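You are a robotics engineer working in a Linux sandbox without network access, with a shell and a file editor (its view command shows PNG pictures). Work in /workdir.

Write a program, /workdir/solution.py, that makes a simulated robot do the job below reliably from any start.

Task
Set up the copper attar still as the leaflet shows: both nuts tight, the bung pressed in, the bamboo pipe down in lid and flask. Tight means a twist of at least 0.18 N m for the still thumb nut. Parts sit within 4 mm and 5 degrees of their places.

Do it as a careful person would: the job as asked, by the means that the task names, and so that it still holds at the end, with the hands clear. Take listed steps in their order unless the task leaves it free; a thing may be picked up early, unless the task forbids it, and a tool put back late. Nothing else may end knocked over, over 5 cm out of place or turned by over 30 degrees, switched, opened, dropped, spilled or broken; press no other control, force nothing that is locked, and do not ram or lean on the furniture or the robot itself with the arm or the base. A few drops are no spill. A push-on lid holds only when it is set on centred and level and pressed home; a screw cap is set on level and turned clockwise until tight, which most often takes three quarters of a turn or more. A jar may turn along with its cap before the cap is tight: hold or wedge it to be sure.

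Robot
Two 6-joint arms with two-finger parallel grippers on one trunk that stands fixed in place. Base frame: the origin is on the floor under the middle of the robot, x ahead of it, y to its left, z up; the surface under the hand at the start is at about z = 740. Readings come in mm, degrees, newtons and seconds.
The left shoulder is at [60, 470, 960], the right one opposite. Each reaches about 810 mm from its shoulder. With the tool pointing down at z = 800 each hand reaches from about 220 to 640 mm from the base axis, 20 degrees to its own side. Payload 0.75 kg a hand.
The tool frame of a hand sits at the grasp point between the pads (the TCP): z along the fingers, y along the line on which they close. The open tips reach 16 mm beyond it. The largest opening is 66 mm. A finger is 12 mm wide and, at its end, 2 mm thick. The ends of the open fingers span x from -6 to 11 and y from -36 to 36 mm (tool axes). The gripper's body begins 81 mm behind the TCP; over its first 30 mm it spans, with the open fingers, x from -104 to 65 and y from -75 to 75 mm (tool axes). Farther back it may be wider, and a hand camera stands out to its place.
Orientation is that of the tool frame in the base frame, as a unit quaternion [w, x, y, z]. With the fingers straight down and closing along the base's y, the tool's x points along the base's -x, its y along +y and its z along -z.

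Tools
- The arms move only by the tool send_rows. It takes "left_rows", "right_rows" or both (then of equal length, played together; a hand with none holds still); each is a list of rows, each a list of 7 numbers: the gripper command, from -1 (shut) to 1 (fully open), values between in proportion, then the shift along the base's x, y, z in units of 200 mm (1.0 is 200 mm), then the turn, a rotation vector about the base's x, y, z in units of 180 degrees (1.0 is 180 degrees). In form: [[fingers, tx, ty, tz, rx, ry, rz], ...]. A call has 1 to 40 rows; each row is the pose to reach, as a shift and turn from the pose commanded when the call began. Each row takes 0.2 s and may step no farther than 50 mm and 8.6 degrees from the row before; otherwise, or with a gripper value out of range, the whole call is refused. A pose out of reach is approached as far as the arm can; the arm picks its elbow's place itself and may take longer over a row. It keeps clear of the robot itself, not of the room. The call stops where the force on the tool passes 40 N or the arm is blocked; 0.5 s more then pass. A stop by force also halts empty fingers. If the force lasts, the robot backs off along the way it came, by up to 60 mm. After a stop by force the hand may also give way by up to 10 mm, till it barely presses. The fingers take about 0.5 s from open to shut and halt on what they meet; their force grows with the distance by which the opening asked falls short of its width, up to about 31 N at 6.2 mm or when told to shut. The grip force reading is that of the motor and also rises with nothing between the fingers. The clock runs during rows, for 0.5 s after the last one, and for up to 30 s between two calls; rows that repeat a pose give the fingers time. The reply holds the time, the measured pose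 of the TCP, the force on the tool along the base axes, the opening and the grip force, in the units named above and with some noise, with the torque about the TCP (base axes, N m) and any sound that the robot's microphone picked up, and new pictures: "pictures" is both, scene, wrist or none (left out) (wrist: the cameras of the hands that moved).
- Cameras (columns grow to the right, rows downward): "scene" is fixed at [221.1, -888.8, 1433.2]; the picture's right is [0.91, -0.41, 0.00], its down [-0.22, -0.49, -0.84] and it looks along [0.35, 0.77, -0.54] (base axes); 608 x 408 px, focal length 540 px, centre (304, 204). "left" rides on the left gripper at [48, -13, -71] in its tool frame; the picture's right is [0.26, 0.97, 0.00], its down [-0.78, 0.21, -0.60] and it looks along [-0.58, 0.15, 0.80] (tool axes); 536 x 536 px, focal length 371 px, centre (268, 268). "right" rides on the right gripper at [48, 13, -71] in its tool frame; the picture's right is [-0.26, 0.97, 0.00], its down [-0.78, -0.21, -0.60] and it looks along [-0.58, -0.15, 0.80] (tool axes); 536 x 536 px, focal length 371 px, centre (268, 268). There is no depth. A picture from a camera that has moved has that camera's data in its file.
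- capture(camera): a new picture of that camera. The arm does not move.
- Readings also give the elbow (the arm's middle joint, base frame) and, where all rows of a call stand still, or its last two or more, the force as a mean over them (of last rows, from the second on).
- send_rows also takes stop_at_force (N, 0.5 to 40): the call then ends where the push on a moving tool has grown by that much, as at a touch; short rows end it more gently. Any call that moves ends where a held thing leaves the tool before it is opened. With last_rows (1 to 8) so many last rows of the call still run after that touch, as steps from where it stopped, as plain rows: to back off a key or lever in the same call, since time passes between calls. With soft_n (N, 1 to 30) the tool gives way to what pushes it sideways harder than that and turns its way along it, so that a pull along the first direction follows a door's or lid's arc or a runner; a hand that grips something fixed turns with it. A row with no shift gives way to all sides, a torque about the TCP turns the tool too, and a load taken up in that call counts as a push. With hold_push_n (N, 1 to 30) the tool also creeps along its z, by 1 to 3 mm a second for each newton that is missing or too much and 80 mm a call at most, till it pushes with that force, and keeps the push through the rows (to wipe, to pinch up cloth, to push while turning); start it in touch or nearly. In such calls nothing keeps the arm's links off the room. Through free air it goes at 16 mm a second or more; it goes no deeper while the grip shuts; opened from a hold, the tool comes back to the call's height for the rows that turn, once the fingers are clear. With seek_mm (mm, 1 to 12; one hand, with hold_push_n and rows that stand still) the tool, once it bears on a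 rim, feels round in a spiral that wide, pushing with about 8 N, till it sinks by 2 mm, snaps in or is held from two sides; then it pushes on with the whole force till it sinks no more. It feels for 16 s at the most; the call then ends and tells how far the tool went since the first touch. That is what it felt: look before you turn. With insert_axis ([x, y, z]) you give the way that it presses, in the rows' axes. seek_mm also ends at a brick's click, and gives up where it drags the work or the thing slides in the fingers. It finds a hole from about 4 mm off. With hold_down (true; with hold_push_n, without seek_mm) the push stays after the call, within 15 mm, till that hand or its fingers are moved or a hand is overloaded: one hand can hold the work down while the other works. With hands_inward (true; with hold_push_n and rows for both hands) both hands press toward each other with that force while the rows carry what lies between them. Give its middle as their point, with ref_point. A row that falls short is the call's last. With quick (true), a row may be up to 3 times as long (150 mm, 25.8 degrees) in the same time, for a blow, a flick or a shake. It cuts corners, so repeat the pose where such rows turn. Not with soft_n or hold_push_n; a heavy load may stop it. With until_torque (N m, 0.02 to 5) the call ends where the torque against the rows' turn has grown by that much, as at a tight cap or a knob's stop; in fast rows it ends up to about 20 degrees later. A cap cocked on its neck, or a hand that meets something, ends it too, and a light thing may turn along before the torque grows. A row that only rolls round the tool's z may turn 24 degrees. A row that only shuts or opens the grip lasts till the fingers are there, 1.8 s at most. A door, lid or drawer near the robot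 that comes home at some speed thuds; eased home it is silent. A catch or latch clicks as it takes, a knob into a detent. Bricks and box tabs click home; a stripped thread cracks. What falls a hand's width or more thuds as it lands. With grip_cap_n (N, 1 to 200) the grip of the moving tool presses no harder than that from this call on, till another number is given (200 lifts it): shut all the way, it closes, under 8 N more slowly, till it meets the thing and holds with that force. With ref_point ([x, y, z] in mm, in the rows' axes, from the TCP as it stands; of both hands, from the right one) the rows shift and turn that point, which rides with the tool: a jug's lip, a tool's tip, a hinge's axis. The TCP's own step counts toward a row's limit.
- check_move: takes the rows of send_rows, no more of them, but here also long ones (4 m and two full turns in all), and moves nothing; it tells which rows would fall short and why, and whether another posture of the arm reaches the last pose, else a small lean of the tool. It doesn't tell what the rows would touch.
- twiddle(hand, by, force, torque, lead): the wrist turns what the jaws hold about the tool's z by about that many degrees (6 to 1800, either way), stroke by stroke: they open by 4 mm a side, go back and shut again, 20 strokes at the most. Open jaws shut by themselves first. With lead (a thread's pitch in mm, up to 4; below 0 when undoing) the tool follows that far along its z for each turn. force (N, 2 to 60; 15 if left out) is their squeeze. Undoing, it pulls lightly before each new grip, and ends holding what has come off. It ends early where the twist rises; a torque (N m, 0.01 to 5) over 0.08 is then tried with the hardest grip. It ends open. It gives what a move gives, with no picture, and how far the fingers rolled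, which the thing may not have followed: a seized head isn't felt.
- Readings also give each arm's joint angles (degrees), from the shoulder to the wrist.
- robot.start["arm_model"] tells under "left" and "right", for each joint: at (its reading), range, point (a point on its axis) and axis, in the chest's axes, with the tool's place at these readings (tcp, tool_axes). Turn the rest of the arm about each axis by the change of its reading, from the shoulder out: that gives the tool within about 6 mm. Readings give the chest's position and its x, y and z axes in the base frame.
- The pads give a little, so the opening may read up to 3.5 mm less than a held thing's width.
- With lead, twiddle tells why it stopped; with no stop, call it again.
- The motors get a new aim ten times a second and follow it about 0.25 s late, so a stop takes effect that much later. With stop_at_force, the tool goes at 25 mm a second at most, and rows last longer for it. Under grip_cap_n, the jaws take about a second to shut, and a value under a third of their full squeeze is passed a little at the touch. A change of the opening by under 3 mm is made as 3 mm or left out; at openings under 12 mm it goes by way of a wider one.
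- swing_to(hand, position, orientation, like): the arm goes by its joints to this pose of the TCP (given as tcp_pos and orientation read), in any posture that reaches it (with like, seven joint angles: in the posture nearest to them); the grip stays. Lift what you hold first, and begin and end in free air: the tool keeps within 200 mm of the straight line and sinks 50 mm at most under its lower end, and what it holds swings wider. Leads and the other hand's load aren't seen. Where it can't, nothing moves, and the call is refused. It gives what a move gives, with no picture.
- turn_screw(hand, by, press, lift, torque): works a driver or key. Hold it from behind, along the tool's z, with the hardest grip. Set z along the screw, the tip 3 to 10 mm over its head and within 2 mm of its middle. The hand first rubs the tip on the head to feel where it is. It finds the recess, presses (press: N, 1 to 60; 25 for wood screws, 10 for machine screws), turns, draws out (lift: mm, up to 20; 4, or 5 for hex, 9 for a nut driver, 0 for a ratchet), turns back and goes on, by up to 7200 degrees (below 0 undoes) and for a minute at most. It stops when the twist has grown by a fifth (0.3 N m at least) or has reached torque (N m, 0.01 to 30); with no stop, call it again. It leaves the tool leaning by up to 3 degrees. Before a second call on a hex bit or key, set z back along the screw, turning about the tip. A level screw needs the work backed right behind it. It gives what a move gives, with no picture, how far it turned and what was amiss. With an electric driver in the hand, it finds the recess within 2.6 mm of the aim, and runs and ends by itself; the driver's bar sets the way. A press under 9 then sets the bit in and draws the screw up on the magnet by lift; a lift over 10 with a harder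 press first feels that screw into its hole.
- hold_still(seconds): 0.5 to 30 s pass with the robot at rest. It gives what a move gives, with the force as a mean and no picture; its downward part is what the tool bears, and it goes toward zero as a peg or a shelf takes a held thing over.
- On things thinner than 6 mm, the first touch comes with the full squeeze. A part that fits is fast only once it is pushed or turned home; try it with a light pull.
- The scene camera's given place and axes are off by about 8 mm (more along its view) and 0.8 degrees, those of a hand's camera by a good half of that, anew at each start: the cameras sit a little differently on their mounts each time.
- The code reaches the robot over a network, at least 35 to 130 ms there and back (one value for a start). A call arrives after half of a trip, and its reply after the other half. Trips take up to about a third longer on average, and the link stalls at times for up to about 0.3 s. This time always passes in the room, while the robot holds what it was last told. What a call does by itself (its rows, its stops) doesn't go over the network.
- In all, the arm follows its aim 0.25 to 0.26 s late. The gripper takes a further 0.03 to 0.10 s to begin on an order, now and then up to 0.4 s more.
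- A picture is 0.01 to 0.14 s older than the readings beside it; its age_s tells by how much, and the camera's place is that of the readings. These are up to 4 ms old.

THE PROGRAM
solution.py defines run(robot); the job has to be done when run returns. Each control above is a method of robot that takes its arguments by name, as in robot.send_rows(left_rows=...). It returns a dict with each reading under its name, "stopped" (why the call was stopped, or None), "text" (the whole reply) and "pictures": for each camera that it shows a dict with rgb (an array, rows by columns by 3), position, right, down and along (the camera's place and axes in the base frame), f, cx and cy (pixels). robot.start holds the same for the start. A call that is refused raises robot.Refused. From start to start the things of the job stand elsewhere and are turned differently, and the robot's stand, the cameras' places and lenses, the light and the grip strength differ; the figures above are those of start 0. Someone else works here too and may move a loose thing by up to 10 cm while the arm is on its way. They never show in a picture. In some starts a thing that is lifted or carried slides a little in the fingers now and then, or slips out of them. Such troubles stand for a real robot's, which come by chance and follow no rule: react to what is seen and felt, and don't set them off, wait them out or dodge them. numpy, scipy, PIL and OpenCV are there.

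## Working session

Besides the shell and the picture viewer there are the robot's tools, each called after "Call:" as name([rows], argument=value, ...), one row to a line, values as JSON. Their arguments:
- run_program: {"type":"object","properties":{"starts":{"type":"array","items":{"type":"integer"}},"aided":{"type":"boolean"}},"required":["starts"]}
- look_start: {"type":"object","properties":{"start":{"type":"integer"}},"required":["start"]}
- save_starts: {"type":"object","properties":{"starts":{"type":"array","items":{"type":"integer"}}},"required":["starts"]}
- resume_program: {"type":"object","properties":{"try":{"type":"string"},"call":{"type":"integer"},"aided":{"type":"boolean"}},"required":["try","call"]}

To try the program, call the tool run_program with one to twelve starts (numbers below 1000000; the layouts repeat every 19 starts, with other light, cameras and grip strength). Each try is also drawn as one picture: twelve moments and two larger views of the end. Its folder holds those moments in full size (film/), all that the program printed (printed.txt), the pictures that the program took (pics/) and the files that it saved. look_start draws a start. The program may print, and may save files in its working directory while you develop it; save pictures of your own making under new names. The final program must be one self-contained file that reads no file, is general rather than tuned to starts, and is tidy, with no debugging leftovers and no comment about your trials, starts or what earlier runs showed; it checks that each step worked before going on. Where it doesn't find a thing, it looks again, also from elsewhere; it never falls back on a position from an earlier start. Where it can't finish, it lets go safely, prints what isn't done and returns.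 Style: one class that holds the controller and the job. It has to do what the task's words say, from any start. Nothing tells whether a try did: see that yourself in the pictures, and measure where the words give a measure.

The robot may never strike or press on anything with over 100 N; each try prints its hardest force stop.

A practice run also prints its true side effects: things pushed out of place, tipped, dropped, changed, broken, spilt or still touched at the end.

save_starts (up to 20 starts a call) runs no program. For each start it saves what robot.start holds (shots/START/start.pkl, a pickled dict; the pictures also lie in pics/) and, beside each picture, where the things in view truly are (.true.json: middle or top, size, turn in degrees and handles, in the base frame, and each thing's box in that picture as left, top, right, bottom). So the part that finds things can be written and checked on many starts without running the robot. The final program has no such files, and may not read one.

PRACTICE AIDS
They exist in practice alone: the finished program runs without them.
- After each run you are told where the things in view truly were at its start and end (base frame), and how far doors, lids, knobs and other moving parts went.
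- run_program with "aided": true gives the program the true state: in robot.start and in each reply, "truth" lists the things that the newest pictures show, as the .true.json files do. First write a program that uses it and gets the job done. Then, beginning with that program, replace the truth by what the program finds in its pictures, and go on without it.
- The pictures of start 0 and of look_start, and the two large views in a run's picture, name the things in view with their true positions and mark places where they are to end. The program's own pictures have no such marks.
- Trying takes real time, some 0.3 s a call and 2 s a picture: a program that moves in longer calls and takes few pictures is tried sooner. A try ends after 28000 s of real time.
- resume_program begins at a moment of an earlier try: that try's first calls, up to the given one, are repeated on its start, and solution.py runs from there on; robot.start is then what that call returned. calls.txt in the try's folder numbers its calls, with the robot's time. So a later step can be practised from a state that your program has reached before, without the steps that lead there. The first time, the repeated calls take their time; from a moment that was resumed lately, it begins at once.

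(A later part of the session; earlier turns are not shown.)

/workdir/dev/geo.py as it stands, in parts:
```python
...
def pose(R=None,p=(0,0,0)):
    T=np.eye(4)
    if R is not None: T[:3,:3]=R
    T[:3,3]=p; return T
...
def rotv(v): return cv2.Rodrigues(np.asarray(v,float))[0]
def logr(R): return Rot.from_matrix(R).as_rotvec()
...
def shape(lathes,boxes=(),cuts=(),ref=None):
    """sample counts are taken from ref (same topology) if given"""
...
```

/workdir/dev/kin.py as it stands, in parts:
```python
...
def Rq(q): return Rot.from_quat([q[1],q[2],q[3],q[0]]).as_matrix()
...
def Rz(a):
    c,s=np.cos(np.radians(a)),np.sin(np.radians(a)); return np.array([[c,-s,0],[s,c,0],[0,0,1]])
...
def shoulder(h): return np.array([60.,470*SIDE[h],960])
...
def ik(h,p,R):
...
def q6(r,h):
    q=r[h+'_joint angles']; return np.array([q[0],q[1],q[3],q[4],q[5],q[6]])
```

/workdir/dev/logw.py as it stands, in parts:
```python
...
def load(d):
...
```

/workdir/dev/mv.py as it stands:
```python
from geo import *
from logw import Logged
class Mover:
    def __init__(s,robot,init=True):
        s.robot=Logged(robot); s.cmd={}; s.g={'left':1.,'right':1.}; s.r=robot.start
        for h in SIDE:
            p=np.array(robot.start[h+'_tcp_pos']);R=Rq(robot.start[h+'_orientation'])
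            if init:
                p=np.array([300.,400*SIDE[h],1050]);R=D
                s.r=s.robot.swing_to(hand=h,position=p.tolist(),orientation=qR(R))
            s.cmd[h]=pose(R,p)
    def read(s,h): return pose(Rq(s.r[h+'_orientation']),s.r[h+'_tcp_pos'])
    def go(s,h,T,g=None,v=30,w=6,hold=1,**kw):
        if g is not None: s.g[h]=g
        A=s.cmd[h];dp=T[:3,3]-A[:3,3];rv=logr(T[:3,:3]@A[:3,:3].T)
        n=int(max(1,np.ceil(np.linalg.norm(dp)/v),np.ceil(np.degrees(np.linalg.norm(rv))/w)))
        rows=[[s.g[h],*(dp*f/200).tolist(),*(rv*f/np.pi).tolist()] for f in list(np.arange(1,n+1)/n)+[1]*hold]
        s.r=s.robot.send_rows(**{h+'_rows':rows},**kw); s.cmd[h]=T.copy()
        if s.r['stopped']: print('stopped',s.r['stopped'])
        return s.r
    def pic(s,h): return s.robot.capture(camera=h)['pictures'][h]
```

```bash
cd /workdir/dev; cat > t4.py <<'EOF'
from ba2 import *
from scipy.optimize import least_squares
np.set_printoptions(suppress=True,linewidth=200,formatter={'float':lambda x:'%5.2f'%x})
V,TR,DM=pickle.load(open(sys.argv[1],'rb'))
def levers(h,q):
    a=np.radians([q[1]+11.3,q[1]+q[2],q[1]+q[2]+q[4]]);s=np.sin(a)
    return np.array([.55*s[0]+.35*s[1]+.1*s[2],.78*s[1]+.22*s[2],s[2]])
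def model(h,q,x,dq):
    q=q+x[:6]+x[21:27]*dq;q[[1,2,4]]+=x[18:21]*levers(h,q)
    p,R=fk(h,q);S=pose(None,shoulder(h))
    return S@pose(rotv(np.radians(x[9:12])),x[6:9])@inv(S)@pose(R,p)@pose(rotv(np.radians(x[15:18])),x[12:15])
for name,sig in (('joint+tool',[3]*6+[1e-3]*6+[1]*3+[.1]*3+[1e-3]*9),('+base',[3]*6+[3]*3+[.5]*3+[1]*3+[.1]*3+[1e-3]*9),('+sag',[3]*6+[1e-3]*6+[1]*3+[.1]*3+[1]*3+[1e-3]*6),('all',[3]*6+[3]*3+[.5]*3+[2]*3+[.3]*3+[1]*3+[.3]*6)):
  print(name)
  for st in (0,14,10,3):
    for h in SIDE:
        al=[v for v in V if v.st==st and v.h==h]
        for a,b in zip(al,al[1:]): b.dq=np.sign(b.q-a.q)
        vs=[v for v in al[1:] if v.good>500]
        for v in vs: B=v.C0@inv(v.M);v.qq=ik(h,B[:3,3],B[:3,:3])[0];v.U=np.linalg.cholesky(np.linalg.inv(np.linalg.inv(v.H)*30+np.diag([.1**2]*3+[.0005**2]*3))).T
        def errs(x):
            E=[inv(v.C)@model(h,v.qq,x,v.dq)@v.M for v in vs];return [np.r_[e[:3,3],logr(e[:3,:3])] for e in E]
        f=lambda x:np.r_[np.concatenate([v.U@e for v,e in zip(vs,errs(x))]),x/sig]
        o=least_squares(f,least_squares(f,np.zeros(27),x_scale=sig).x,loss='cauchy',x_scale=sig)
        e=np.array(errs(o.x));at=e[:,:3]+np.cross(e[:,3:],[0,0,300])
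        print(st,h[0],'%.0f/%d'%(o.cost,len(vs)),np.median(abs(at),0),np.degrees(np.median(abs(e[:,3:]),0)),o.x if name=='all' else '')
EOF
python3 t4.py ba2.pkl
```

```text
joint+tool
0 l 16/17 [ 0.50  0.36  0.90] [ 0.07  0.17  0.12] 
0 r 14/11 [ 0.81  0.75  1.30] [ 0.12  0.10  0.12] 
14 l 17/16 [ 0.36  0.39  0.57] [ 0.10  0.10  0.06] 
14 r 7/9 [ 0.29  0.17  0.52] [ 0.12  0.20  0.05] 
10 l 11/18 [ 0.33  0.36  0.53] [ 0.03  0.11  0.07] 
10 r 14/9 [ 1.28  0.56  1.08] [ 0.25  0.09  0.13] 
3 l 8/18 [ 0.23  0.27  0.36] [ 0.05  0.08  0.07] 
3 r 14/12 [ 0.56  0.62  0.90] [ 0.08  0.12  0.07] 
+base
0 l 4/17 [ 0.13  0.15  0.22] [ 0.06  0.05  0.05] 
0 r 7/11 [ 0.19  0.23  0.48] [ 0.09  0.10  0.13] 
14 l 6/16 [ 0.15  0.22  0.28] [ 0.05  0.10  0.03] 
14 r 6/9 [ 0.11  0.07  0.58] [ 0.10  0.19  0.06] 
10 l 8/18 [ 0.18  0.21  0.38] [ 0.06  0.07  0.03] 
10 r 7/9 [ 0.17  0.13  0.61] [ 0.21  0.12  0.13] 
3 l 5/18 [ 0.15  0.19  0.27] [ 0.08  0.08  0.04] 
3 r 4/12 [ 0.12  0.12  0.24] [ 0.06  0.13  0.07] 
+sag
0 l 13/17 [ 0.45  0.14  0.88] [ 0.08  0.10  0.07] 
0 r 12/11 [ 0.82  0.31  0.91] [ 0.16  0.15  0.13] 
14 l 16/16 [ 0.52  0.30  0.44] [ 0.10  0.09  0.07] 
14 r 7/9 [ 0.28  0.30  0.61] [ 0.13  0.21  0.05] 
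10 l 9/18 [ 0.41  0.33  0.56] [ 0.07  0.08  0.04] 
10 r 13/9 [ 1.20  0.43  0.92] [ 0.27  0.12  0.15] 
3 l 7/18 [ 0.16  0.24  0.38] [ 0.07  0.07  0.04] 
3 r 10/12 [ 0.55  0.50  0.88] [ 0.15  0.14  0.09] 
all
0 l 3/17 [ 0.11  0.13  0.25] [ 0.06  0.07  0.05] [-0.17  0.40 -0.53  0.45  1.67 -0.30  2.92  0.49 -0.74 -0.18  0.00  0.00  0.04  0.00  0.31  0.01  0.17  0.00 -0.03 -0.15  0.07  0.00 -0.00 -0.00  0.01 -0.00 -0.01]
0 r 6/11 [ 0.23  0.26  0.49] [ 0.13  0.07  0.20] [-1.59 -0.18  0.37  5.16 -1.02 -0.92 -2.11 -3.86  0.60 -0.06 -0.03 -0.03  0.38  0.16  0.30 -0.04  0.03 -0.01 -0.12 -0.20 -0.32  0.04 -0.00 -0.01  0.06 -0.03  0.01]
14 l 5/16 [ 0.20  0.21  0.21] [ 0.04  0.11  0.04] [ 0.54  0.41  0.12 -1.65  0.35 -2.79  1.88 -0.81  0.07 -0.05 -0.34 -0.01  0.26 -0.03  0.71 -0.00  0.29  0.01 -0.10 -0.10  0.10  0.01 -0.01 -0.02  0.00 -0.01  0.00]
14 r 4/9 [ 0.27  0.13  0.40] [ 0.07  0.18  0.05] [ 0.09  0.51 -0.43 -0.05  0.74 -4.52 -1.60 -0.74  0.34 -0.02  0.21  0.00  0.85  0.37 -0.42 -0.12  0.14 -0.01 -0.19 -0.66  0.07 -0.00  0.04  0.02 -0.05  0.02 -0.03]
10 l 6/18 [ 0.18  0.21  0.45] [ 0.07  0.06  0.03] [-0.62 -0.18  0.35  2.01 -0.76  2.60 -0.80  1.18  0.00  0.00  0.01  0.02  0.21  0.11 -0.32  0.07  0.24 -0.01 -0.05 -0.02 -0.21  0.00 -0.01 -0.01 -0.01 -0.02  0.02]
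10 r 6/9 [ 0.18  0.20  0.49] [ 0.14  0.10  0.08] [-1.00 -0.17 -0.25  3.31 -1.10  1.76 -4.39 -2.11  0.45 -0.03  0.33 -0.03  0.75 -0.13 -0.18 -0.03 -0.09  0.01  0.03 -0.01  0.30  0.02 -0.01  0.01  0.03 -0.08  0.05]
3 l 4/18 [ 0.19  0.16  0.27] [ 0.06  0.06  0.03] [ 0.18 -0.08  0.12 -0.63 -0.14  0.01  0.49 -0.22  0.05 -0.16  0.05 -0.00  0.05 -0.19  0.05  0.14  0.28 -0.00 -0.03  0.06 -0.02 -0.01  0.01  0.01 -0.01 -0.00  0.01]
3 r 3/12 [ 0.17  0.15  0.20] [ 0.06  0.09  0.05] [ 0.56  0.53 -0.22 -1.77  1.74  0.25  5.11  1.12  0.40 -0.06 -0.35  0.01  0.52 -0.14 -0.16 -0.06  0.24  0.00 -0.07 -0.04  0.06 -0.00  0.00  0.01 -0.01  0.01 -0.00]
```

```bash
cd /workdir; cat > solution.py <<'EOF'
import sys; sys.path.insert(0,'/workdir/dev')
from mv import *
def run(robot):
    m=Mover(robot); h='left'
    T=pose(Rz(-35)@Ry(-10)@D,[500,150,930])
    m.go(h,T,hold=2)
    for i in range(3): m.r=m.robot.hold_still(seconds=1)
    for ax in range(3):
        for d in [1]*8+[-1]*12:
            T=T.copy();T[:3,3]+=Rz(-35)[:,ax]*d; m.go(h,T,hold=1)
    rng=np.random.default_rng(1)
    q0=ik(h,T[:3,3],T[:3,:3])[0]
    for amp,per,n in ((1,2,12),(1,4,16),(1,4,32),(.6,4,24)):
      for k in range(4):
        q=q0+rng.normal(0,1,6)
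        A=m.cmd[h];rows=[]
        for i in range(n+2):
            p,R=fk(h,q+amp*max(0,1-i/n)*np.cos(2*np.pi*i/per)*np.array([.7,.7,-1,1.5,1.5,2]))
            rows.append([1,*((p-A[:3,3])/200).tolist(),*(logr(R@A[:3,:3].T)/np.pi).tolist()])
        m.r=m.robot.send_rows(left_rows=rows);m.cmd[h]=pose(R,p)
    m.go(h,pose(D,[400,600,930]),g=-0.8)
    m.go(h,pose(D,[400,600,790]),hold=3)
    r=m.go(h,pose(D,[400,600,730]),v=4,stop_at_force=8); print(r['text'])
    m.go(h,m.cmd[h],hold=3)
    for i in range(8): m.go(h,pose(None,[0,0,-3])@m.cmd[h],hold=2)
    for i in range(4): m.go(h,pose(None,[0,0,15])@m.cmd[h],hold=2)
    r=m.go(h,m.cmd[h],hold=20,hold_push_n=5); print([k for k in r],r['text'][:200])
    for i in range(3): m.go(h,pose(None,[0,0,15])@m.cmd[h],hold=2)
EOF
```

```text
(no output)
```

Call:
run_program(starts=[0])

```text
start 0: the program crashed; ended at 92 s after 72 calls; force stops 0; side effects: none; picture: runs/007_start0/film.png
truly, at the start (base frame, mm): clay stove middle [548.0, 5.0, 787.0], turned -93.0 degrees; spirit burner middle [315.0, 437.0, 757.0], turned -21.0 degrees; still pot middle [592.0, 264.0, 800.0], turned -90.0 degrees; steam sieve middle [640.0, 437.0, 785.0], turned 104.0 degrees; petal basket middle [467.0, 431.0, 770.0], turned -102.0 degrees; sealing ring middle [360.0, 85.0, 744.0], turned -90.0 degrees; still lid middle [355.0, 260.0, 766.0], turned -5.0 degrees; cooling tub middle [542.0, -304.0, 772.0], turned -97.0 degrees; receiver flask middle [711.0, -442.0, 802.0], turned -157.0 degrees; bamboo pipe middle [424.0, -362.0, 811.0], turned -87.0 degrees; still thumb nut middle [387.0, -152.0, 748.0], turned 92.0 degrees; still thumb nut middle [366.0, -94.0, 748.0], turned 32.0 degrees; cork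 bung middle [392.0, -216.0, 752.0], turned -98.0 degrees; nut holder middle [342.0, -46.0, 750.0], turned -105.0 degrees; pipe holder middle [424.0, -362.0, 782.0], turned -87.0 degrees
truly, at the end (base frame, mm): clay stove middle [548.0, 5.0, 787.0], turned -93.0 degrees; spirit burner middle [315.0, 437.0, 757.0], turned -21.0 degrees; still pot middle [592.0, 264.0, 800.0], turned -90.0 degrees; steam sieve middle [640.0, 437.0, 785.0], turned 104.0 degrees; petal basket middle [467.0, 431.0, 770.0], turned -102.0 degrees; sealing ring middle [360.0, 85.0, 744.0], turned -90.0 degrees; still lid middle [355.0, 260.0, 766.0], turned -5.0 degrees; cooling tub middle [542.0, -304.0, 772.0], turned -97.0 degrees; receiver flask middle [711.0, -442.0, 802.0], turned -157.0 degrees; bamboo pipe middle [424.0, -362.0, 811.0], turned -87.0 degrees; still thumb nut middle [387.0, -152.0, 748.0], turned 92.0 degrees; still thumb nut middle [366.0, -94.0, 748.0], turned 32.0 degrees; cork bung middle [392.0, -216.0, 752.0], turned -98.0 degrees; pipe holder middle [424.0, -362.0, 782.0], turned -87.0 degrees; nut holder middle [342.0, -46.0, 750.0], turned -105.0 degrees; leaflet middle [816.0, -60.0, 873.0], turned -81.0 degrees
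Traceback (most recent call last):
  File "solution.py", line 20, in run
    m.r=m.robot.send_rows(left_rows=rows);m.cmd[h]=pose(R,p)
        ~~~~~~~~~~~~~~~~~^^^^^^^^^^^^^^^^
  File "/workdir/dev/logw.py", line 16, in g
    r=f(**kw)
Refused: row 1 steps farther than a row can; nothing moved
```

```bash
cd /workdir/dev; cat > t5.py <<'EOF'
from geo import *
from logw import load
np.set_printoptions(suppress=True,linewidth=200,formatter={'float':lambda x:'%.1f'%x})
L=load(7);h='left'
for k,n,kw,r in L:
    if n=='swing_to' and kw['hand']==h: C=pose(Rq(kw['orientation']),kw['position'])
    if n=='send_rows':
        w=np.array(kw['left_rows'][-1]);C=pose(rotv(w[4:]*np.pi)@C[:3,:3],C[:3,3]+w[1:4]*200)
    if k>2:
        p=np.array(r['left_tcp_pos']);dq=' '.join('%.2f'%x for x in ik(h,p,Rq(r['left_orientation']))[0]-ik(h,C[:3,3],C[:3,:3])[0])
        if k<67:
            if k%2==0 or k<7: print(k,Rz(35)@(C[:3,3]-[500,150,930]),Rz(35)@(p-[500,150,930]),dq)
        elif k<83: print(k,Rz(35)@(p-C[:3,3]),dq)
        else: print(k,r['time_s'],C[2,3].round(1),p,r['left_wrist_force'])
EOF
python3 t5.py
```

```text
3 [0.0 0.0 0.0] [-5.0 3.5 -11.5] -0.37 0.45 1.30 0.02 -0.27 -0.03
4 [0.0 0.0 0.0] [-4.8 3.6 -11.4] -0.38 0.49 1.21 0.02 -0.22 -0.03
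5 [0.0 0.0 0.0] [-4.8 3.6 -11.4] -0.38 0.49 1.21 0.02 -0.22 -0.03
6 [0.0 0.0 0.0] [-4.8 3.6 -11.4] -0.38 0.49 1.21 0.02 -0.22 -0.03
8 [2.0 0.0 0.0] [-2.9 3.4 -11.1] -0.35 0.46 1.19 0.01 -0.18 -0.01
10 [4.0 0.0 0.0] [-0.7 3.1 -10.5] -0.33 0.46 1.09 0.01 -0.07 0.02
12 [6.0 0.0 0.0] [1.0 3.0 -10.6] -0.31 0.38 1.23 0.01 -0.13 0.04
14 [8.0 0.0 0.0] [2.9 3.0 -11.7] -0.31 0.41 1.40 0.01 -0.33 0.04
16 [6.0 0.0 0.0] [2.8 2.9 -11.7] -0.32 0.94 0.46 0.05 0.19 -0.10
18 [4.0 0.0 0.0] [2.8 3.0 -12.9] -0.32 1.35 -0.01 0.01 0.14 0.03
20 [2.0 0.0 0.0] [-0.3 3.0 -18.6] -0.34 1.81 0.24 0.10 0.00 -0.13
22 [0.0 0.0 0.0] [-1.8 3.1 -21.0] -0.30 2.24 -0.06 -0.06 0.16 -0.05
24 [-2.0 -0.0 0.0] [-4.4 2.9 -20.0] -0.28 2.08 0.04 -0.07 0.22 -0.02
26 [-4.0 -0.0 0.0] [-6.3 2.8 -19.6] -0.31 2.04 0.04 0.05 0.22 -0.08
28 [-4.0 2.0 0.0] [-6.8 2.7 -19.7] -0.07 1.96 0.21 0.01 0.14 0.16
30 [-4.0 4.0 0.0] [-6.8 2.6 -19.7] 0.16 1.97 0.20 -0.02 0.15 0.19
32 [-4.0 6.0 0.0] [-6.8 4.8 -19.8] 0.14 1.97 0.21 -0.01 0.13 0.02
34 [-4.0 8.0 0.0] [-6.6 5.9 -19.4] 0.24 2.00 0.09 -0.03 0.23 0.01
36 [-4.0 6.0 0.0] [-6.5 6.0 -19.4] -0.01 2.00 0.08 0.02 0.23 -0.25
38 [-4.0 4.0 0.0] [-6.5 6.0 -19.4] -0.23 2.00 0.09 0.06 0.22 -0.48
40 [-4.0 2.0 0.0] [-6.6 5.6 -19.4] -0.41 1.97 0.13 0.09 0.21 -0.67
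42 [-4.0 -0.0 0.0] [-6.6 3.5 -19.7] -0.40 2.00 0.15 0.10 0.17 -0.66
44 [-4.0 -2.0 0.0] [-6.6 1.1 -19.6] -0.40 1.95 0.21 0.22 0.11 -0.58
46 [-4.0 -4.0 0.0] [-6.6 -0.6 -19.6] -0.43 1.94 0.23 0.23 0.10 -0.62
48 [-4.0 -4.0 2.0] [-7.2 -1.4 -19.5] -0.36 1.98 0.52 0.26 -0.12 -0.55
50 [-4.0 -4.0 4.0] [-8.1 -1.3 -19.0] -0.35 2.02 0.72 0.22 -0.10 -0.50
52 [-4.0 -4.0 6.0] [-9.3 -1.3 -18.3] -0.34 1.98 1.01 0.18 -0.11 -0.47
54 [-4.0 -4.0 8.0] [-9.5 -1.3 -17.2] -0.37 2.13 0.91 0.26 0.06 -0.52
56 [-4.0 -4.0 6.0] [-8.7 -1.5 -16.8] -0.35 1.94 0.81 0.26 -0.00 -0.50
58 [-4.0 -4.0 4.0] [-7.5 -1.3 -16.7] -0.38 1.94 0.42 0.30 0.12 -0.58
60 [-4.0 -4.0 2.0] [-6.3 -1.4 -17.0] -0.38 1.86 0.27 0.30 0.00 -0.58
62 [-4.0 -4.0 0.0] [-6.3 -1.4 -17.3] -0.38 1.79 0.05 0.30 0.28 -0.58
64 [-4.0 -4.0 -2.0] [-6.7 -1.3 -19.5] -0.37 1.66 0.32 0.26 0.03 -0.57
66 [-4.0 -4.0 -4.0] [-6.7 -1.4 -20.7] -0.34 1.56 0.36 0.22 -0.01 -0.53
67 [-3.8 -0.2 -11.0] 0.04 0.85 0.54 -0.01 0.15 -0.02
68 [-5.1 0.9 -14.0] -0.04 1.06 0.71 -0.12 0.25 -0.07
69 [-4.0 0.1 -20.2] 0.04 1.82 0.52 -0.15 0.10 0.07
70 [-5.0 0.4 -19.8] -0.01 1.73 0.65 -0.09 0.24 0.03
71 [-2.7 -0.9 -19.2] 0.06 1.71 0.55 0.09 -0.11 0.06
```

```bash
cd /workdir; python3 - <<'EOF'
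s=open('solution.py').read()
a=s.index("    for i in range(3): m.r");b=s.index("    m.go(h,pose(D,[400,600,930])")
s=s[:a]+'''    q0=ik(h,T[:3,3],T[:3,:3])[0]
    for j in (3,4,0,1):
        for d in [.06]*12+[-.06]*16 if j!=1 else [.1]*14:
            q0[j]+=d; p,R=fk(h,q0); m.go(h,pose(R,p),hold=0)
'''+s[b:]
open('solution.py','w').write(s)
s=open('dev/t5.py').read()
s=s.replace('load(7)','load(8)');a=s.index("        if k<67");b=s.index("        else: print")
s=s[:a]+'''        if k<102:
            j=(3,4,0,1)[max(k-4,0)//28];print('%.2f'%(ik(h,p,Rq(r['left_orientation']))[0][j]),end='\\n' if k in(31,59,87,101) else ' ')
'''+s[b:]
open('dev/t5.py','w').write(s)
EOF
```

```text
(no output)
```

Call:
run_program(starts=[0])

```text
start 0: the program ran to its end; ended at 122 s after 121 calls; force stops 1, the hardest at 40 N; side effects: none; picture: runs/008_start0/film.png
truly, at the start (base frame, mm): clay stove middle [548.0, 5.0, 787.0], turned -93.0 degrees; spirit burner middle [315.0, 437.0, 757.0], turned -21.0 degrees; still pot middle [592.0, 264.0, 800.0], turned -90.0 degrees; steam sieve middle [640.0, 437.0, 785.0], turned 104.0 degrees; petal basket middle [467.0, 431.0, 770.0], turned -102.0 degrees; sealing ring middle [360.0, 85.0, 744.0], turned -90.0 degrees; still lid middle [355.0, 260.0, 766.0], turned -5.0 degrees; cooling tub middle [542.0, -304.0, 772.0], turned -97.0 degrees; receiver flask middle [711.0, -442.0, 802.0], turned -157.0 degrees; bamboo pipe middle [424.0, -362.0, 811.0], turned -87.0 degrees; still thumb nut middle [387.0, -152.0, 748.0], turned 92.0 degrees; still thumb nut middle [366.0, -94.0, 748.0], turned 32.0 degrees; cork bung middle [392.0, -216.0, 752.0], turned -98.0 degrees; nut holder middle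 [342.0, -46.0, 750.0], turned -105.0 degrees; pipe holder middle [424.0, -362.0, 782.0], turned -87.0 degrees
truly, at the end (base frame, mm): clay stove middle [548.0, 5.0, 787.0], turned -93.0 degrees; spirit burner middle [315.0, 437.0, 757.0], turned -21.0 degrees; still pot middle [592.0, 264.0, 800.0], turned -90.0 degrees; steam sieve middle [640.0, 437.0, 785.0], turned 104.0 degrees; petal basket middle [467.0, 431.0, 770.0], turned -102.0 degrees; sealing ring middle [360.0, 85.0, 744.0], turned -90.0 degrees; still lid middle [355.0, 260.0, 766.0], turned -5.0 degrees; cooling tub middle [542.0, -304.0, 772.0], turned -97.0 degrees; receiver flask middle [711.0, -442.0, 802.0], turned -157.0 degrees; bamboo pipe middle [424.0, -362.0, 811.0], turned -87.0 degrees; still thumb nut middle [387.0, -152.0, 748.0], turned 92.0 degrees; still thumb nut middle [366.0, -94.0, 748.0], turned 32.0 degrees; cork bung middle [392.0, -216.0, 752.0], turned -98.0 degrees; pipe holder middle [424.0, -362.0, 782.0], turned -87.0 degrees
stopped stopped in row 10 (left hand): the force on the tool changed by as much as was asked; the commanded pose now lies on the row's line, as far along as the tool got
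time_s: 97.5
left_tcp_pos: [399.1, 598.5, 756.4]
left_orientation: [-0.003, -0.001, 1.0, -0.002]
left_wrist_force: [1.3, 0.2, 3.4]
left_torque: [0.04, -0.01, 0.0]
left_finger_gap: 5.9
left_finger_force: 0.0
left_joint angles: [-20.9, 27.0, 0.0, 117.4, 0.2, 36.0, -20.9]
left_elbow: [237.2, 537.2, 1199.9]
right_tcp_pos: [300.2, -399.4, 1045.9]
right_orientation: [-0.006, 0.0, 1.0, -0.004]
right_wrist_force: [1.2, 1.4, 1.3]
right_torque: [-0.08, 0.07, 0.0]
right_finger_gap: 66.0
right_finger_force: 0.0
right_joint angles: [16.6, -19.9, 0.0, 113.1, -0.2, 87.7, 16.6]
right_elbow: [16.1, -483.1, 1261.9]
left joints allow a turn about the tool's z of: [150.0, -190.0]
chest position: [-0.4, -0.3, 960.1]
chest axes: [[1.0, 0.0, 0.0002], [0.0, 1.0, 0.0002], [-0.0002, -0.0002, 1.0]]
stopped in row 10 (left hand): the force on the tool changed by as much as was asked; the commanded pose now lies on the row's line, as far along as the tool got
stopped stopped in row 3 (left hand): the force on the tool passed its limit at 40 N (the readings are from after the stop); the commanded pose is now the measured one
['stopped', 'text', 'time_s', 'left_tcp_pos', 'left_orientation', 'left_wrist_force', 'left_mean force', 'left_torque', 'left_finger_gap', 'left_finger_force', 'left_joint angles', 'left_elbow', 'right_tcp_pos', 'right_orientation', 'right_wrist_force', 'right_mean force', 'right_torque', 'right_finger_gap', 'right_finger_force', 'right_joint angles', 'right_elbow', "left joints allow a turn about the tool's z of", 'chest position', 'chest axes', 'stops so far', 'pictures'] time_s: 118.3
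left_tcp_pos: [402.6, 600.0, 768.7]
left_orientation: [0.004, 0.0, 1.0, 0.001]
left_wrist_force: [0.8, -0.6, 2.6]
left_mean force: [-1.56, -0.83, 1.63]
left_torque: [-0.05, 0.07, 0.02]
l
```

```bash
cd /workdir/dev; python3 t5.py
```

```text
-0.15 -0.15 -0.15 -0.15 -0.15 -0.17 -0.04 -0.04 -0.04 -0.04 -0.04 -0.04 0.58 0.58 0.58 0.48 0.48 0.48 0.48 0.48 0.09 0.09 0.09 0.09 -0.18 -0.18 -0.18 -0.18 -0.39
70.43 70.43 70.26 70.26 70.26 70.42 70.63 70.64 70.63 70.63 70.55 70.84 70.84 70.82 70.82 70.82 70.82 70.91 70.28 70.28 70.28 70.26 70.26 70.38 70.38 70.38 69.66 69.66
35.95 35.95 35.95 36.00 36.19 36.20 36.20 36.26 36.39 36.48 36.48 36.48 36.48 36.47 36.49 36.49 36.49 36.49 36.49 36.46 36.46 36.38 36.35 36.34 36.34 36.30 36.12 36.12
33.91 33.91 33.90 33.92 34.08 34.07 34.13 34.13 34.42 34.42 34.41 34.64 34.71 34.82
102 92.5 930.0 [395.2 596.7 922.7] [-6.0, -2.9, -0.5]
103 94.8 790.0 [399.7 598.7 787.8] [0.8, 0.3, 2.7]
104 97.5 730.0 [399.1 598.5 756.4] [1.3, 0.2, 3.4]
105 98.9 730.0 [399.1 598.5 756.4] [1.5, 0.3, 4.4]
106 100.2 727.0 [399.1 598.5 756.4] [-1.4, 0.0, 9.9]
107 101.4 724.0 [399.1 598.6 756.2] [-7.0, -2.1, 15.0]
108 102.6 721.0 [399.1 598.6 756.1] [-9.1, -2.0, 20.4]
109 103.8 718.0 [399.2 598.7 755.9] [-12.2, -3.8, 26.8]
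110 105.1 715.0 [399.5 599.0 756.0] [-14.2, -4.4, 31.4]
111 106.2 712.0 [399.1 598.8 756.5] [0.9, -1.3, 6.1]
112 107.4 709.0 [399.1 598.8 756.3] [-1.3, -1.2, 12.6]
113 108.6 706.0 [399.2 598.9 756.2] [-4.8, -1.0, 19.3]
114 109.8 721.0 [398.3 598.5 760.6] [5.0, 0.6, -4.7]
115 111.1 736.0 [396.1 597.5 774.5] [1.8, -0.1, -5.2]
116 112.3 751.0 [394.5 596.9 787.9] [-1.3, -0.8, -4.8]
117 113.5 766.0 [394.7 596.8 802.9] [-1.4, -0.4, -4.5]
118 118.3 766.0 [402.6 600.0 768.7] [0.8, -0.6, 2.6]
119 119.6 781.0 [398.6 598.5 774.8] [3.9, 1.1, -4.5]
120 120.8 796.0 [396.6 597.7 789.1] [1.0, 0.2, -4.3]
121 122.0 811.0 [395.5 597.4 803.4] [1.1, -0.6, -4.3]
```

```bash
cd /workdir/dev; cat > t6.py <<'EOF'
from geo import *
from logw import load
np.set_printoptions(suppress=True,linewidth=200,formatter={'float':lambda x:'%.1f'%x})
L=load(8);h='left'
for k,n,kw,r in L:
    if n=='swing_to' and kw['hand']==h: C=pose(Rq(kw['orientation']),kw['position'])
    if n=='send_rows':
        w=np.array(kw['left_rows'][-1]);C=pose(rotv(w[4:]*np.pi)@C[:3,:3],C[:3,3]+w[1:4]*200)
    if 10<k<22 or 46<k<60:
        p=np.array(r['left_tcp_pos'])
        print(k,r['time_s'],Rz(35)@(C[:3,3]-[500,150,930]),Rz(35)@(p-[500,150,930]),q6(r,h))
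EOF
python3 t6.py
```

```text
11 13.6 [-0.0 -1.6 0.0] [-4.5 0.7 -10.7] [36.0 33.9 67.5 0.0 70.4 1.4]
12 14.5 [-0.0 -1.8 0.0] [-4.2 0.7 -10.6] [36.0 34.0 67.3 0.0 70.5 1.4]
13 15.3 [-0.0 -2.0 0.0] [-4.2 0.7 -10.6] [36.0 34.0 67.3 0.0 70.5 1.4]
14 16.1 [-0.0 -2.2 0.0] [-4.2 0.7 -10.6] [36.0 34.0 67.3 0.0 70.5 1.4]
15 17.0 [-0.0 -2.4 0.0] [-4.0 -1.3 -10.6] [36.0 34.0 67.3 0.6 70.3 1.1]
16 17.8 [-0.0 -2.2 0.0] [-3.9 -1.4 -10.6] [36.0 34.0 67.3 0.6 70.3 1.1]
17 18.6 [-0.0 -2.0 0.0] [-3.9 -1.4 -10.6] [36.0 34.0 67.3 0.6 70.3 1.1]
18 19.4 [-0.0 -1.8 0.0] [-3.9 -0.7 -10.6] [36.0 34.0 67.3 0.4 70.3 1.1]
19 20.3 [-0.0 -1.6 0.0] [-3.9 -0.7 -10.6] [36.0 34.0 67.3 0.4 70.3 1.1]
20 21.1 [-0.0 -1.4 0.0] [-3.9 -0.7 -10.6] [36.0 34.0 67.3 0.4 70.3 1.1]
21 21.9 [-0.0 -1.2 -0.0] [-3.9 -0.7 -10.6] [36.0 34.0 67.3 0.4 70.3 1.1]
47 43.6 [-1.6 0.8 -0.3] [-5.8 2.3 -11.1] [36.0 34.0 67.3 -0.5 71.0 1.2]
48 44.5 [-1.4 0.8 -0.2] [-5.8 2.3 -11.1] [36.0 34.0 67.3 -0.5 71.0 1.2]
49 45.4 [-1.2 0.8 -0.2] [-5.4 2.3 -10.9] [36.0 34.0 67.3 -0.5 71.0 1.2]
50 46.2 [-1.0 0.8 -0.2] [-3.6 2.1 -10.7] [36.0 34.0 67.3 -0.5 70.4 1.2]
51 47.1 [-0.8 0.8 -0.1] [-3.6 2.1 -10.7] [36.0 34.0 67.3 -0.5 70.4 1.2]
52 47.9 [-0.6 0.8 -0.1] [-3.6 2.1 -10.7] [36.0 34.0 67.3 -0.5 70.4 1.2]
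53 48.7 [-0.4 0.8 -0.1] [-3.7 2.2 -10.7] [36.0 34.0 67.3 -0.5 70.4 1.2]
54 49.6 [-0.2 0.8 -0.0] [-3.7 2.2 -10.7] [36.0 34.0 67.3 -0.5 70.4 1.2]
55 50.4 [0.0 0.8 0.0] [-4.3 2.3 -10.6] [36.0 34.0 67.3 -0.5 70.6 1.2]
56 51.2 [0.2 0.8 0.0] [-4.3 2.3 -10.6] [36.0 34.0 67.3 -0.5 70.6 1.2]
57 52.0 [0.4 0.8 0.1] [-4.3 2.3 -10.6] [36.0 34.0 67.3 -0.5 70.6 1.2]
58 52.9 [0.6 0.8 0.1] [-1.8 2.4 -10.1] [36.0 34.0 67.3 -0.5 69.9 1.2]
59 53.7 [0.8 0.8 0.2] [-1.8 2.4 -10.1] [36.0 34.0 67.3 -0.5 69.8 1.2]
```

```bash
cd /workdir/dev; cat > t7.py <<'EOF'
from geo import *
from logw import load
np.set_printoptions(suppress=True,linewidth=200,formatter={'float':lambda x:'%.2f'%x})
Dt=[]
for si,st in enumerate((0,14,10,3)):
  C={}
  for k,n,kw,r in load(f'../runs/006_start{st}'):
    if n=='swing_to': C[kw['hand']]=pose(Rq(kw['orientation']),kw['position'])
    if n=='send_rows':
        h='left' if 'left_rows' in kw else 'right';rows=np.array(kw[h+'_rows']);A=C[h]
        f=lambda w:pose(rotv(w[4:]*np.pi)@A[:3,:3],A[:3,3]+w[1:4]*200);I=lambda T:ik(h,T[:3,3],T[:3,:3])[0]
        C[h]=f(rows[-1]);u=I(C[h]);q=ik(h,np.array(r[h+'_tcp_pos']),Rq(r[h+'_orientation']))[0]
        if abs(q-q6(r,h)).max()>1 or q[4]<30: continue
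        dl=np.array([.35,.7,.6,.3,.22,.6]);z=I(A)
        for s in np.linspace(0,1,30): v=I(f(rows[-1]*s));z=np.clip(z,v-dl,v+dl)
        Dt.append((si*2+(h=='right'),q,q-u,(u-z)/dl))
g=np.array([d[0] for d in Dt]);Q,E,S=[np.array([d[i] for d in Dt]) for i in (1,2,3)]
s=np.sin(np.radians(np.c_[Q[:,1]+11.3,Q[:,1]+Q[:,2],Q[:,1]+Q[:,2]+Q[:,4]]))
for j in range(6):
    F=np.c_[np.ones(len(Q)),s[:,{1:[0,1,2],2:[1,2],4:[2]}.get(j,[])]];X=np.c_[F,F*S[:,j:j+1]]
    b=np.linalg.lstsq(X,E[:,j],rcond=None)[0];r=E[:,j]-X@b
    print(j,b,'rms',r.std().round(3),'per-arm scale of friction',np.array([np.linalg.lstsq(np.c_[F@b[:F.shape[1]],(F*S[:,j:j+1])@b[F.shape[1]:]][g==i],E[g==i,j],rcond=None)[0][1] for i in range(8)]))
EOF
python3 t7.py
```

```text
0 [2.09 -0.07] rms 2.596 per-arm scale of friction [-12.29 17.61 -3.99 4.83 2.07 -2.10 0.50 -1.12]
1 [-5.09 1.50 5.74 -0.31 0.18 -0.64 -0.68 0.31] rms 1.332 per-arm scale of friction [0.65 1.14 1.01 1.86 1.03 0.70 0.94 1.34]
2 [8.01 -8.01 -2.41 -2.90 2.44 0.02] rms 2.052 per-arm scale of friction [0.26 1.10 1.95 1.09 0.87 0.89 0.50 0.88]
3 [0.14 -0.58] rms 4.288 per-arm scale of friction [2.90 0.81 3.01 0.66 1.12 -0.77 1.94 -3.14]
4 [5.04 4.09 -0.21 -1.10] rms 1.713 per-arm scale of friction [0.92 1.66 1.34 2.47 0.32 -0.42 1.06 -0.33]
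5 [2.46 -2.56] rms 3.638 per-arm scale of friction [1.16 1.08 1.20 1.13 1.09 0.85 0.97 0.58]
```

```bash
cd /workdir/dev; python3 - <<'EOF'
from geo import *
from logw import load
np.set_printoptions(suppress=True,linewidth=200,formatter={'float':lambda x:'%.1f'%x})
C={};keys=set()
for k,n,kw,r in load(f'../runs/006_start0')[:36]:
    if n=='swing_to': C[kw['hand']]=pose(Rq(kw['orientation']),kw['position'])
    if n=='send_rows':
        h='left';rows=np.array(kw[h+'_rows']);A=C[h];w=rows[-1]
        C[h]=pose(rotv(w[4:]*np.pi)@A[:3,:3],A[:3,3]+w[1:4]*200)
        print(k,len(rows),r['time_s'],C[h][:3,3],r[h+'_tcp_pos']-C[h][:3,3],np.degrees(logr(Rq(r[h+'_orientation'])@C[h][:3,:3].T)),q6(r,h),[l for l in r['text'].split('\n') if not l.startswith(('left','right','time','chest'))])
EOF
```

```text
3 16 6.7 [560.0 470.0 1050.0] [-23.1 -6.8 -6.7] [0.2 7.1 -0.4] [1.1 -5.8 121.5 -23.0 1.6 23.1] []
5 5 8.7 [560.0 470.0 1050.0] [-22.9 -7.0 -6.5] [-0.2 7.0 -0.4] [1.1 -5.8 121.5 -22.7 1.5 23.2] []
7 5 10.7 [560.0 470.0 1050.0] [-22.7 -7.1 -6.2] [-0.2 6.9 -0.4] [1.1 -5.8 121.5 -22.7 1.4 23.1] []
9 5 12.7 [560.0 470.0 1050.0] [-22.7 -7.1 -6.8] [-0.1 7.0 -0.5] [1.1 -5.8 121.5 -22.3 1.4 22.7] []
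11 16 16.7 [448.2 509.0 939.7] [-26.0 -7.1 -6.7] [-4.4 5.5 -0.5] [-6.9 10.2 102.1 3.6 75.2 34.8] []
13 20 21.5 [484.0 462.0 994.6] [-21.5 -3.6 -10.4] [5.1 4.9 1.8] [4.5 3.8 100.7 -6.3 66.2 -51.3] []
15 8 23.9 [328.1 476.7 963.0] [-20.9 -6.6 -4.6] [3.6 5.7 -0.2] [3.1 -18.4 129.1 -4.1 68.2 -34.7] []
17 17 28.1 [482.0 459.7 1014.4] [-24.9 -6.8 -7.3] [-4.4 4.8 0.0] [0.3 17.5 77.9 4.3 98.7 47.2] []
19 5 29.8 [425.9 409.8 990.2] [-20.1 -4.0 -9.0] [-4.9 4.8 -0.4] [7.3 1.7 103.4 5.7 77.0 61.0] []
21 12 33.0 [404.0 406.4 1001.1] [-21.1 -4.5 -6.8] [-0.1 7.5 0.0] [11.1 -9.2 113.5 1.5 67.6 13.2] []
23 8 35.4 [543.6 393.5 927.1] [-28.3 -7.0 -9.3] [-1.0 7.4 -1.6] [9.3 15.2 99.1 3.2 50.3 17.6] []
25 16 39.4 [441.9 354.1 975.3] [-22.3 -3.3 -10.0] [6.0 3.9 1.3] [21.0 3.4 104.5 -5.6 67.6 -45.9] []
27 22 44.5 [357.2 361.5 1007.1] [-20.1 -6.6 -6.8] [-4.2 4.8 0.8] [19.0 0.2 102.9 5.3 92.5 66.9] []
29 18 48.9 [274.7 386.4 993.3] [-20.8 -5.0 -4.1] [4.3 5.7 0.4] [25.3 -16.7 122.3 -0.9 87.9 -16.1] []
31 13 52.3 [501.1 264.3 1009.8] [-22.4 -3.1 -8.6] [-1.9 6.6 -1.2] [24.5 15.0 82.1 5.0 72.9 43.5] []
33 8 54.7 [416.4 334.1 930.2] [-21.9 -7.0 -2.5] [-1.8 5.4 1.6] [20.9 21.4 89.7 4.0 92.9 39.8] []
35 20 59.5 [528.9 220.6 949.2] [-22.7 -2.5 -9.3] [6.9 2.0 0.3] [31.3 39.0 54.5 -4.8 92.9 -53.1] []
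```

```bash
cd /workdir/dev; python3 - <<'EOF'
from logw import load
L=load(f'../runs/006_start0');print([l[:200] for l in L[3][3]['text'].split('\n') if not l.startswith(('left_','right_','chest'))],L[3][3]['stopped'])
EOF
cd ..; cat > solution.py <<'EOF'
import sys; sys.path.insert(0,'/workdir/dev')
from mv import *
def run(robot):
    m=Mover(robot); rng=np.random.default_rng(int(robot.start['left_tcp_pos'][0]*10))
    for h in SIDE:
        s=SIDE[h]; n=0
        while n<14:
            az=-s*rng.uniform(-20,5); r=rng.uniform(250,700); z=rng.uniform(920,1000); t=rng.uniform(-10,35); yaw=rng.uniform(-40,40)
            p=shoulder(h)+Rz(az)@[r,0,0];p[2]=z
            R=Rz(az)@Ry(-t)@Rz(yaw)@D
            q,d=ik(h,p,R)
            if d>590 or not 25<q[4]<120 or (n%2 and d<540): continue
            m.go(h,pose(R,p),hold=1); n+=1
            for k in range(4):
                u=q+rng.uniform(-1,1,6)*[1,1.5,1.5,1,1,2]; p,R=fk(h,u); m.go(h,pose(R,p),v=[30,5][k%2],hold=1)
        m.go(h,pose(D,[300,400*s,1050]))
    print(robot.check_move(left_rows=[[1,0,0,0,0,0,0],[1,3,0,0,0,0,0]]))
EOF
```

```text
['time_s: 6.7', "left hand out of reach, approached as far as the arm can: row 12 (row 12: the arm can't take that pose from this posture; short by 22.0 mm and 6.0 degrees)", "left joints allow a turn about the tool's z of: [290.0, -200.0]"] None
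```

Call:
run_program(starts=[0,14])

```text
start 0: the program ran to its end; ended at 220 s after 145 calls; force stops 0; side effects: none; picture: runs/009_start0/film.png
truly, at the start (base frame, mm): clay stove middle [548.0, 5.0, 787.0], turned -93.0 degrees; spirit burner middle [315.0, 437.0, 757.0], turned -21.0 degrees; still pot middle [592.0, 264.0, 800.0], turned -90.0 degrees; steam sieve middle [640.0, 437.0, 785.0], turned 104.0 degrees; petal basket middle [467.0, 431.0, 770.0], turned -102.0 degrees; sealing ring middle [360.0, 85.0, 744.0], turned -90.0 degrees; still lid middle [355.0, 260.0, 766.0], turned -5.0 degrees; cooling tub middle [542.0, -304.0, 772.0], turned -97.0 degrees; receiver flask middle [711.0, -442.0, 802.0], turned -157.0 degrees; bamboo pipe middle [424.0, -362.0, 811.0], turned -87.0 degrees; still thumb nut middle [387.0, -152.0, 748.0], turned 92.0 degrees; still thumb nut middle [366.0, -94.0, 748.0], turned 32.0 degrees; cork bung middle [392.0, -216.0, 752.0], turned -98.0 degrees; nut holder middle [342.0, -46.0, 750.0], turned -105.0 degrees; pipe holder middle [424.0, -362.0, 782.0], turned -87.0 degrees
truly, at the end (base frame, mm): clay stove middle [548.0, 5.0, 787.0], turned -93.0 degrees; spirit burner middle [315.0, 437.0, 757.0], turned -21.0 degrees; still pot middle [592.0, 264.0, 800.0], turned -90.0 degrees; steam sieve middle [640.0, 437.0, 785.0], turned 104.0 degrees; petal basket middle [467.0, 431.0, 770.0], turned -102.0 degrees; sealing ring middle [360.0, 85.0, 744.0], turned -90.0 degrees; still lid middle [355.0, 260.0, 766.0], turned -5.0 degrees; cooling tub middle [542.0, -304.0, 772.0], turned -97.0 degrees; receiver flask middle [711.0, -442.0, 802.0], turned -157.0 degrees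; bamboo pipe middle [424.0, -362.0, 811.0], turned -87.0 degrees; still thumb nut middle [387.0, -152.0, 748.0], turned 92.0 degrees; still thumb nut middle [366.0, -94.0, 748.0], turned 32.0 degrees; cork bung middle [392.0, -216.0, 752.0], turned -98.0 degrees; pipe holder middle [424.0, -362.0, 782.0], turned -87.0 degrees
{'stopped': None, 'text': 'left hand would fall short: row 2 (row 2: the arm is stretched; short by 313.0 mm and 0.0 degrees; no clear posture reaches the last pose from here)', 'left hand would fall short': 'row 2 (row 2: the arm is stretched; short by 313.0 mm and 0.0 degrees; no clear posture reaches the last pose from here)', 'pictures': {}}

start 14: the program ran to its end; ended at 211 s after 145 calls; force stops 0; side effects: none; picture: runs/009_start14/film.png
truly, at the start (base frame, mm): clay stove middle [519.0, -2.0, 787.0], turned -84.0 degrees; spirit burner middle [437.0, 390.0, 757.0], turned -165.0 degrees; still pot middle [512.0, 269.0, 800.0], turned -92.0 degrees; steam sieve middle [693.0, 389.0, 785.0], turned 67.0 degrees; petal basket middle [486.0, 493.0, 770.0], turned -123.0 degrees; sealing ring middle [324.0, 79.0, 744.0], turned -75.0 degrees; still lid middle [322.0, 261.0, 766.0], turned -2.0 degrees; cooling tub middle [562.0, -273.0, 772.0], turned -73.0 degrees; receiver flask middle [582.0, -446.0, 802.0], turned -112.0 degrees; bamboo pipe middle [332.0, -376.0, 811.0], turned -69.0 degrees; still thumb nut middle [286.0, -225.0, 748.0], turned -180.0 degrees; still thumb nut middle [326.0, 108.0, 748.0], turned -141.0 degrees; cork bung middle [309.0, -160.0, 752.0], turned -42.0 degrees; nut holder middle [310.0, -65.0, 750.0], turned -90.0 degrees; pipe holder middle [332.0, -376.0, 782.0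], turned -69.0 degrees
truly, at the end (base frame, mm): clay stove middle [519.0, -2.0, 787.0], turned -84.0 degrees; spirit burner middle [437.0, 390.0, 757.0], turned -165.0 degrees; still pot middle [512.0, 269.0, 800.0], turned -92.0 degrees; steam sieve middle [693.0, 389.0, 785.0], turned 67.0 degrees; petal basket middle [486.0, 493.0, 770.0], turned -123.0 degrees; sealing ring middle [324.0, 79.0, 744.0], turned -75.0 degrees; still lid middle [322.0, 261.0, 766.0], turned -2.0 degrees; cooling tub middle [562.0, -273.0, 772.0], turned -73.0 degrees; receiver flask middle [582.0, -446.0, 802.0], turned -112.0 degrees; bamboo pipe middle [332.0, -376.0, 811.0], turned -69.0 degrees; still thumb nut middle [286.0, -225.0, 748.0], turned -180.0 degrees; still thumb nut middle [326.0, 108.0, 748.0], turned -141.0 degrees; pipe holder middle [332.0, -376.0, 782.0], turned -69.0 degrees
{'stopped': None, 'text': 'left hand would fall short: row 2 (row 2: the arm is stretched; short by 312.0 mm and 0.0 degrees; no clear posture reaches the last pose from here)', 'left hand would fall short': 'row 2 (row 2: the arm is stretched; short by 312.0 mm and 0.0 degrees; no clear posture reaches the last pose from here)', 'pictures': {}}
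```

```bash
cd /workdir/dev; sed -i 's/(0,14,10,3)/(0,14)/; s/006_start/009_start/; s/range(8)/range(4)/; s/;z=I(A)$/;z=Z.get(h,I(A))/; s/^  C={}/  C={};Z={}/; s/^        Dt.append/        Z[h]=z;Dt.append/' t7.py; python3 t7.py
```

```text
0 [-0.01 -0.22] rms 0.132 per-arm scale of friction [1.03 1.00 0.80 1.16]
1 [-0.51 0.93 1.08 0.42 -0.82 -0.46 0.41 -0.00] rms 0.219 per-arm scale of friction [1.01 0.98 0.98 1.03]
2 [1.35 -0.75 -0.24 -1.14 0.78 0.06] rms 0.352 per-arm scale of friction [1.01 0.99 1.00 1.07]
3 [-0.04 -0.11] rms 0.163 per-arm scale of friction [0.85 1.17 0.36 1.50]
4 [-0.01 0.47 -0.04 -0.16] rms 0.269 per-arm scale of friction [1.46 0.32 0.88 1.60]
5 [-0.04 -0.29] rms 0.228 per-arm scale of friction [1.13 0.92 1.08 0.88]
```

```bash
cd /workdir; cat > solution.py <<'EOF'
import sys; sys.path.insert(0,'/workdir/dev')
from mv import *
def sagf(q):
    s=np.sin(np.radians([q[1]+11.3,q[1]+q[2],q[1]+q[2]+q[4]]))
    return np.array([0,-.5+s@[.93,1.08,.42],.63,0,.3*s[2],0]),np.array([.25,.44+.46*s[0],.5,.15,.15,.4])
def run(robot):
    m=Mover(robot); rng=np.random.default_rng(2); h='left'
    I=lambda T:ik(h,T[:3,3],T[:3,:3])[0]
    def F(q): p,R=fk(h,q);return pose(R,p)
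    def send(us):
        A=m.cmd[h];rows=[]
        for u in us:
            T=F(u);rows.append([1,*((T[:3,3]-A[:3,3])/200).tolist(),*(logr(T[:3,:3]@A[:3,:3].T)/np.pi).tolist()])
        m.r=m.robot.send_rows(left_rows=rows);m.cmd[h]=T
    def track(qs):
        q=I(m.read(h));s=np.zeros(6);us=[]
        for n in qs:
            s=np.clip(s+(n-q)/.15,-1,1);q=n;a,d=sagf(q);us.append(q-a+d*s)
        send(us+us[-1:])
    for mode in 'ABCD':
      for r,t in ((480,0),(600,15),(690,38)):
        G=pose(Ry(-t)@Rz(20)@D,[60+r,470+rng.uniform(-20,20),900]);m.go(h,pose(None,[0,0,30])@G)
        c=np.zeros(3);out=[]
        for it in range(7):
            T=pose(None,c)@G
            if mode=='A': track([I(pose(None,[0,0,z])@T) for z in (8,12,12,8,4,2,0)])
            if mode=='B':
                q=I(T);a,d=sagf(q);n=18
                send([q-a+d*2.2*max(0,1-i/n)*np.cos(2*np.pi*i/4)*[1,1,-1,1,1,1] for i in range(n+1)])
            if mode=='C':
                q=I(T);a,d=sagf(q);s=np.array([1,1,-1,1,1,1]);off=s*[.5,1,.6,.6,.6,.8]
                send([q-a-off-d*s]*3+[q-a-off*f+d*s for f in (.75,.5,.25,0,0)])
            if mode=='D':
                q=I(G)
                if it==0: track([q])
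                else:
                    qn=I(m.read(h));u=I(m.cmd[h]);e=q-qn;a,d=sagf(q);s=np.sign(e)
                    send([np.where(abs(e)<[.03,.04,.06,.08,.08,.2],u,s*np.maximum(s*(u+.8*e),s*(q-a)+d*.7))]*2)
            e=m.read(h)[:3,3]-G[:3,3];c-=e*(.8 if it==0 else .4);out.append('%.1f,%.1f,%.1f'%tuple(e))
        print(mode,r,' | '.join(out))
EOF
```

```text
(no output)
```

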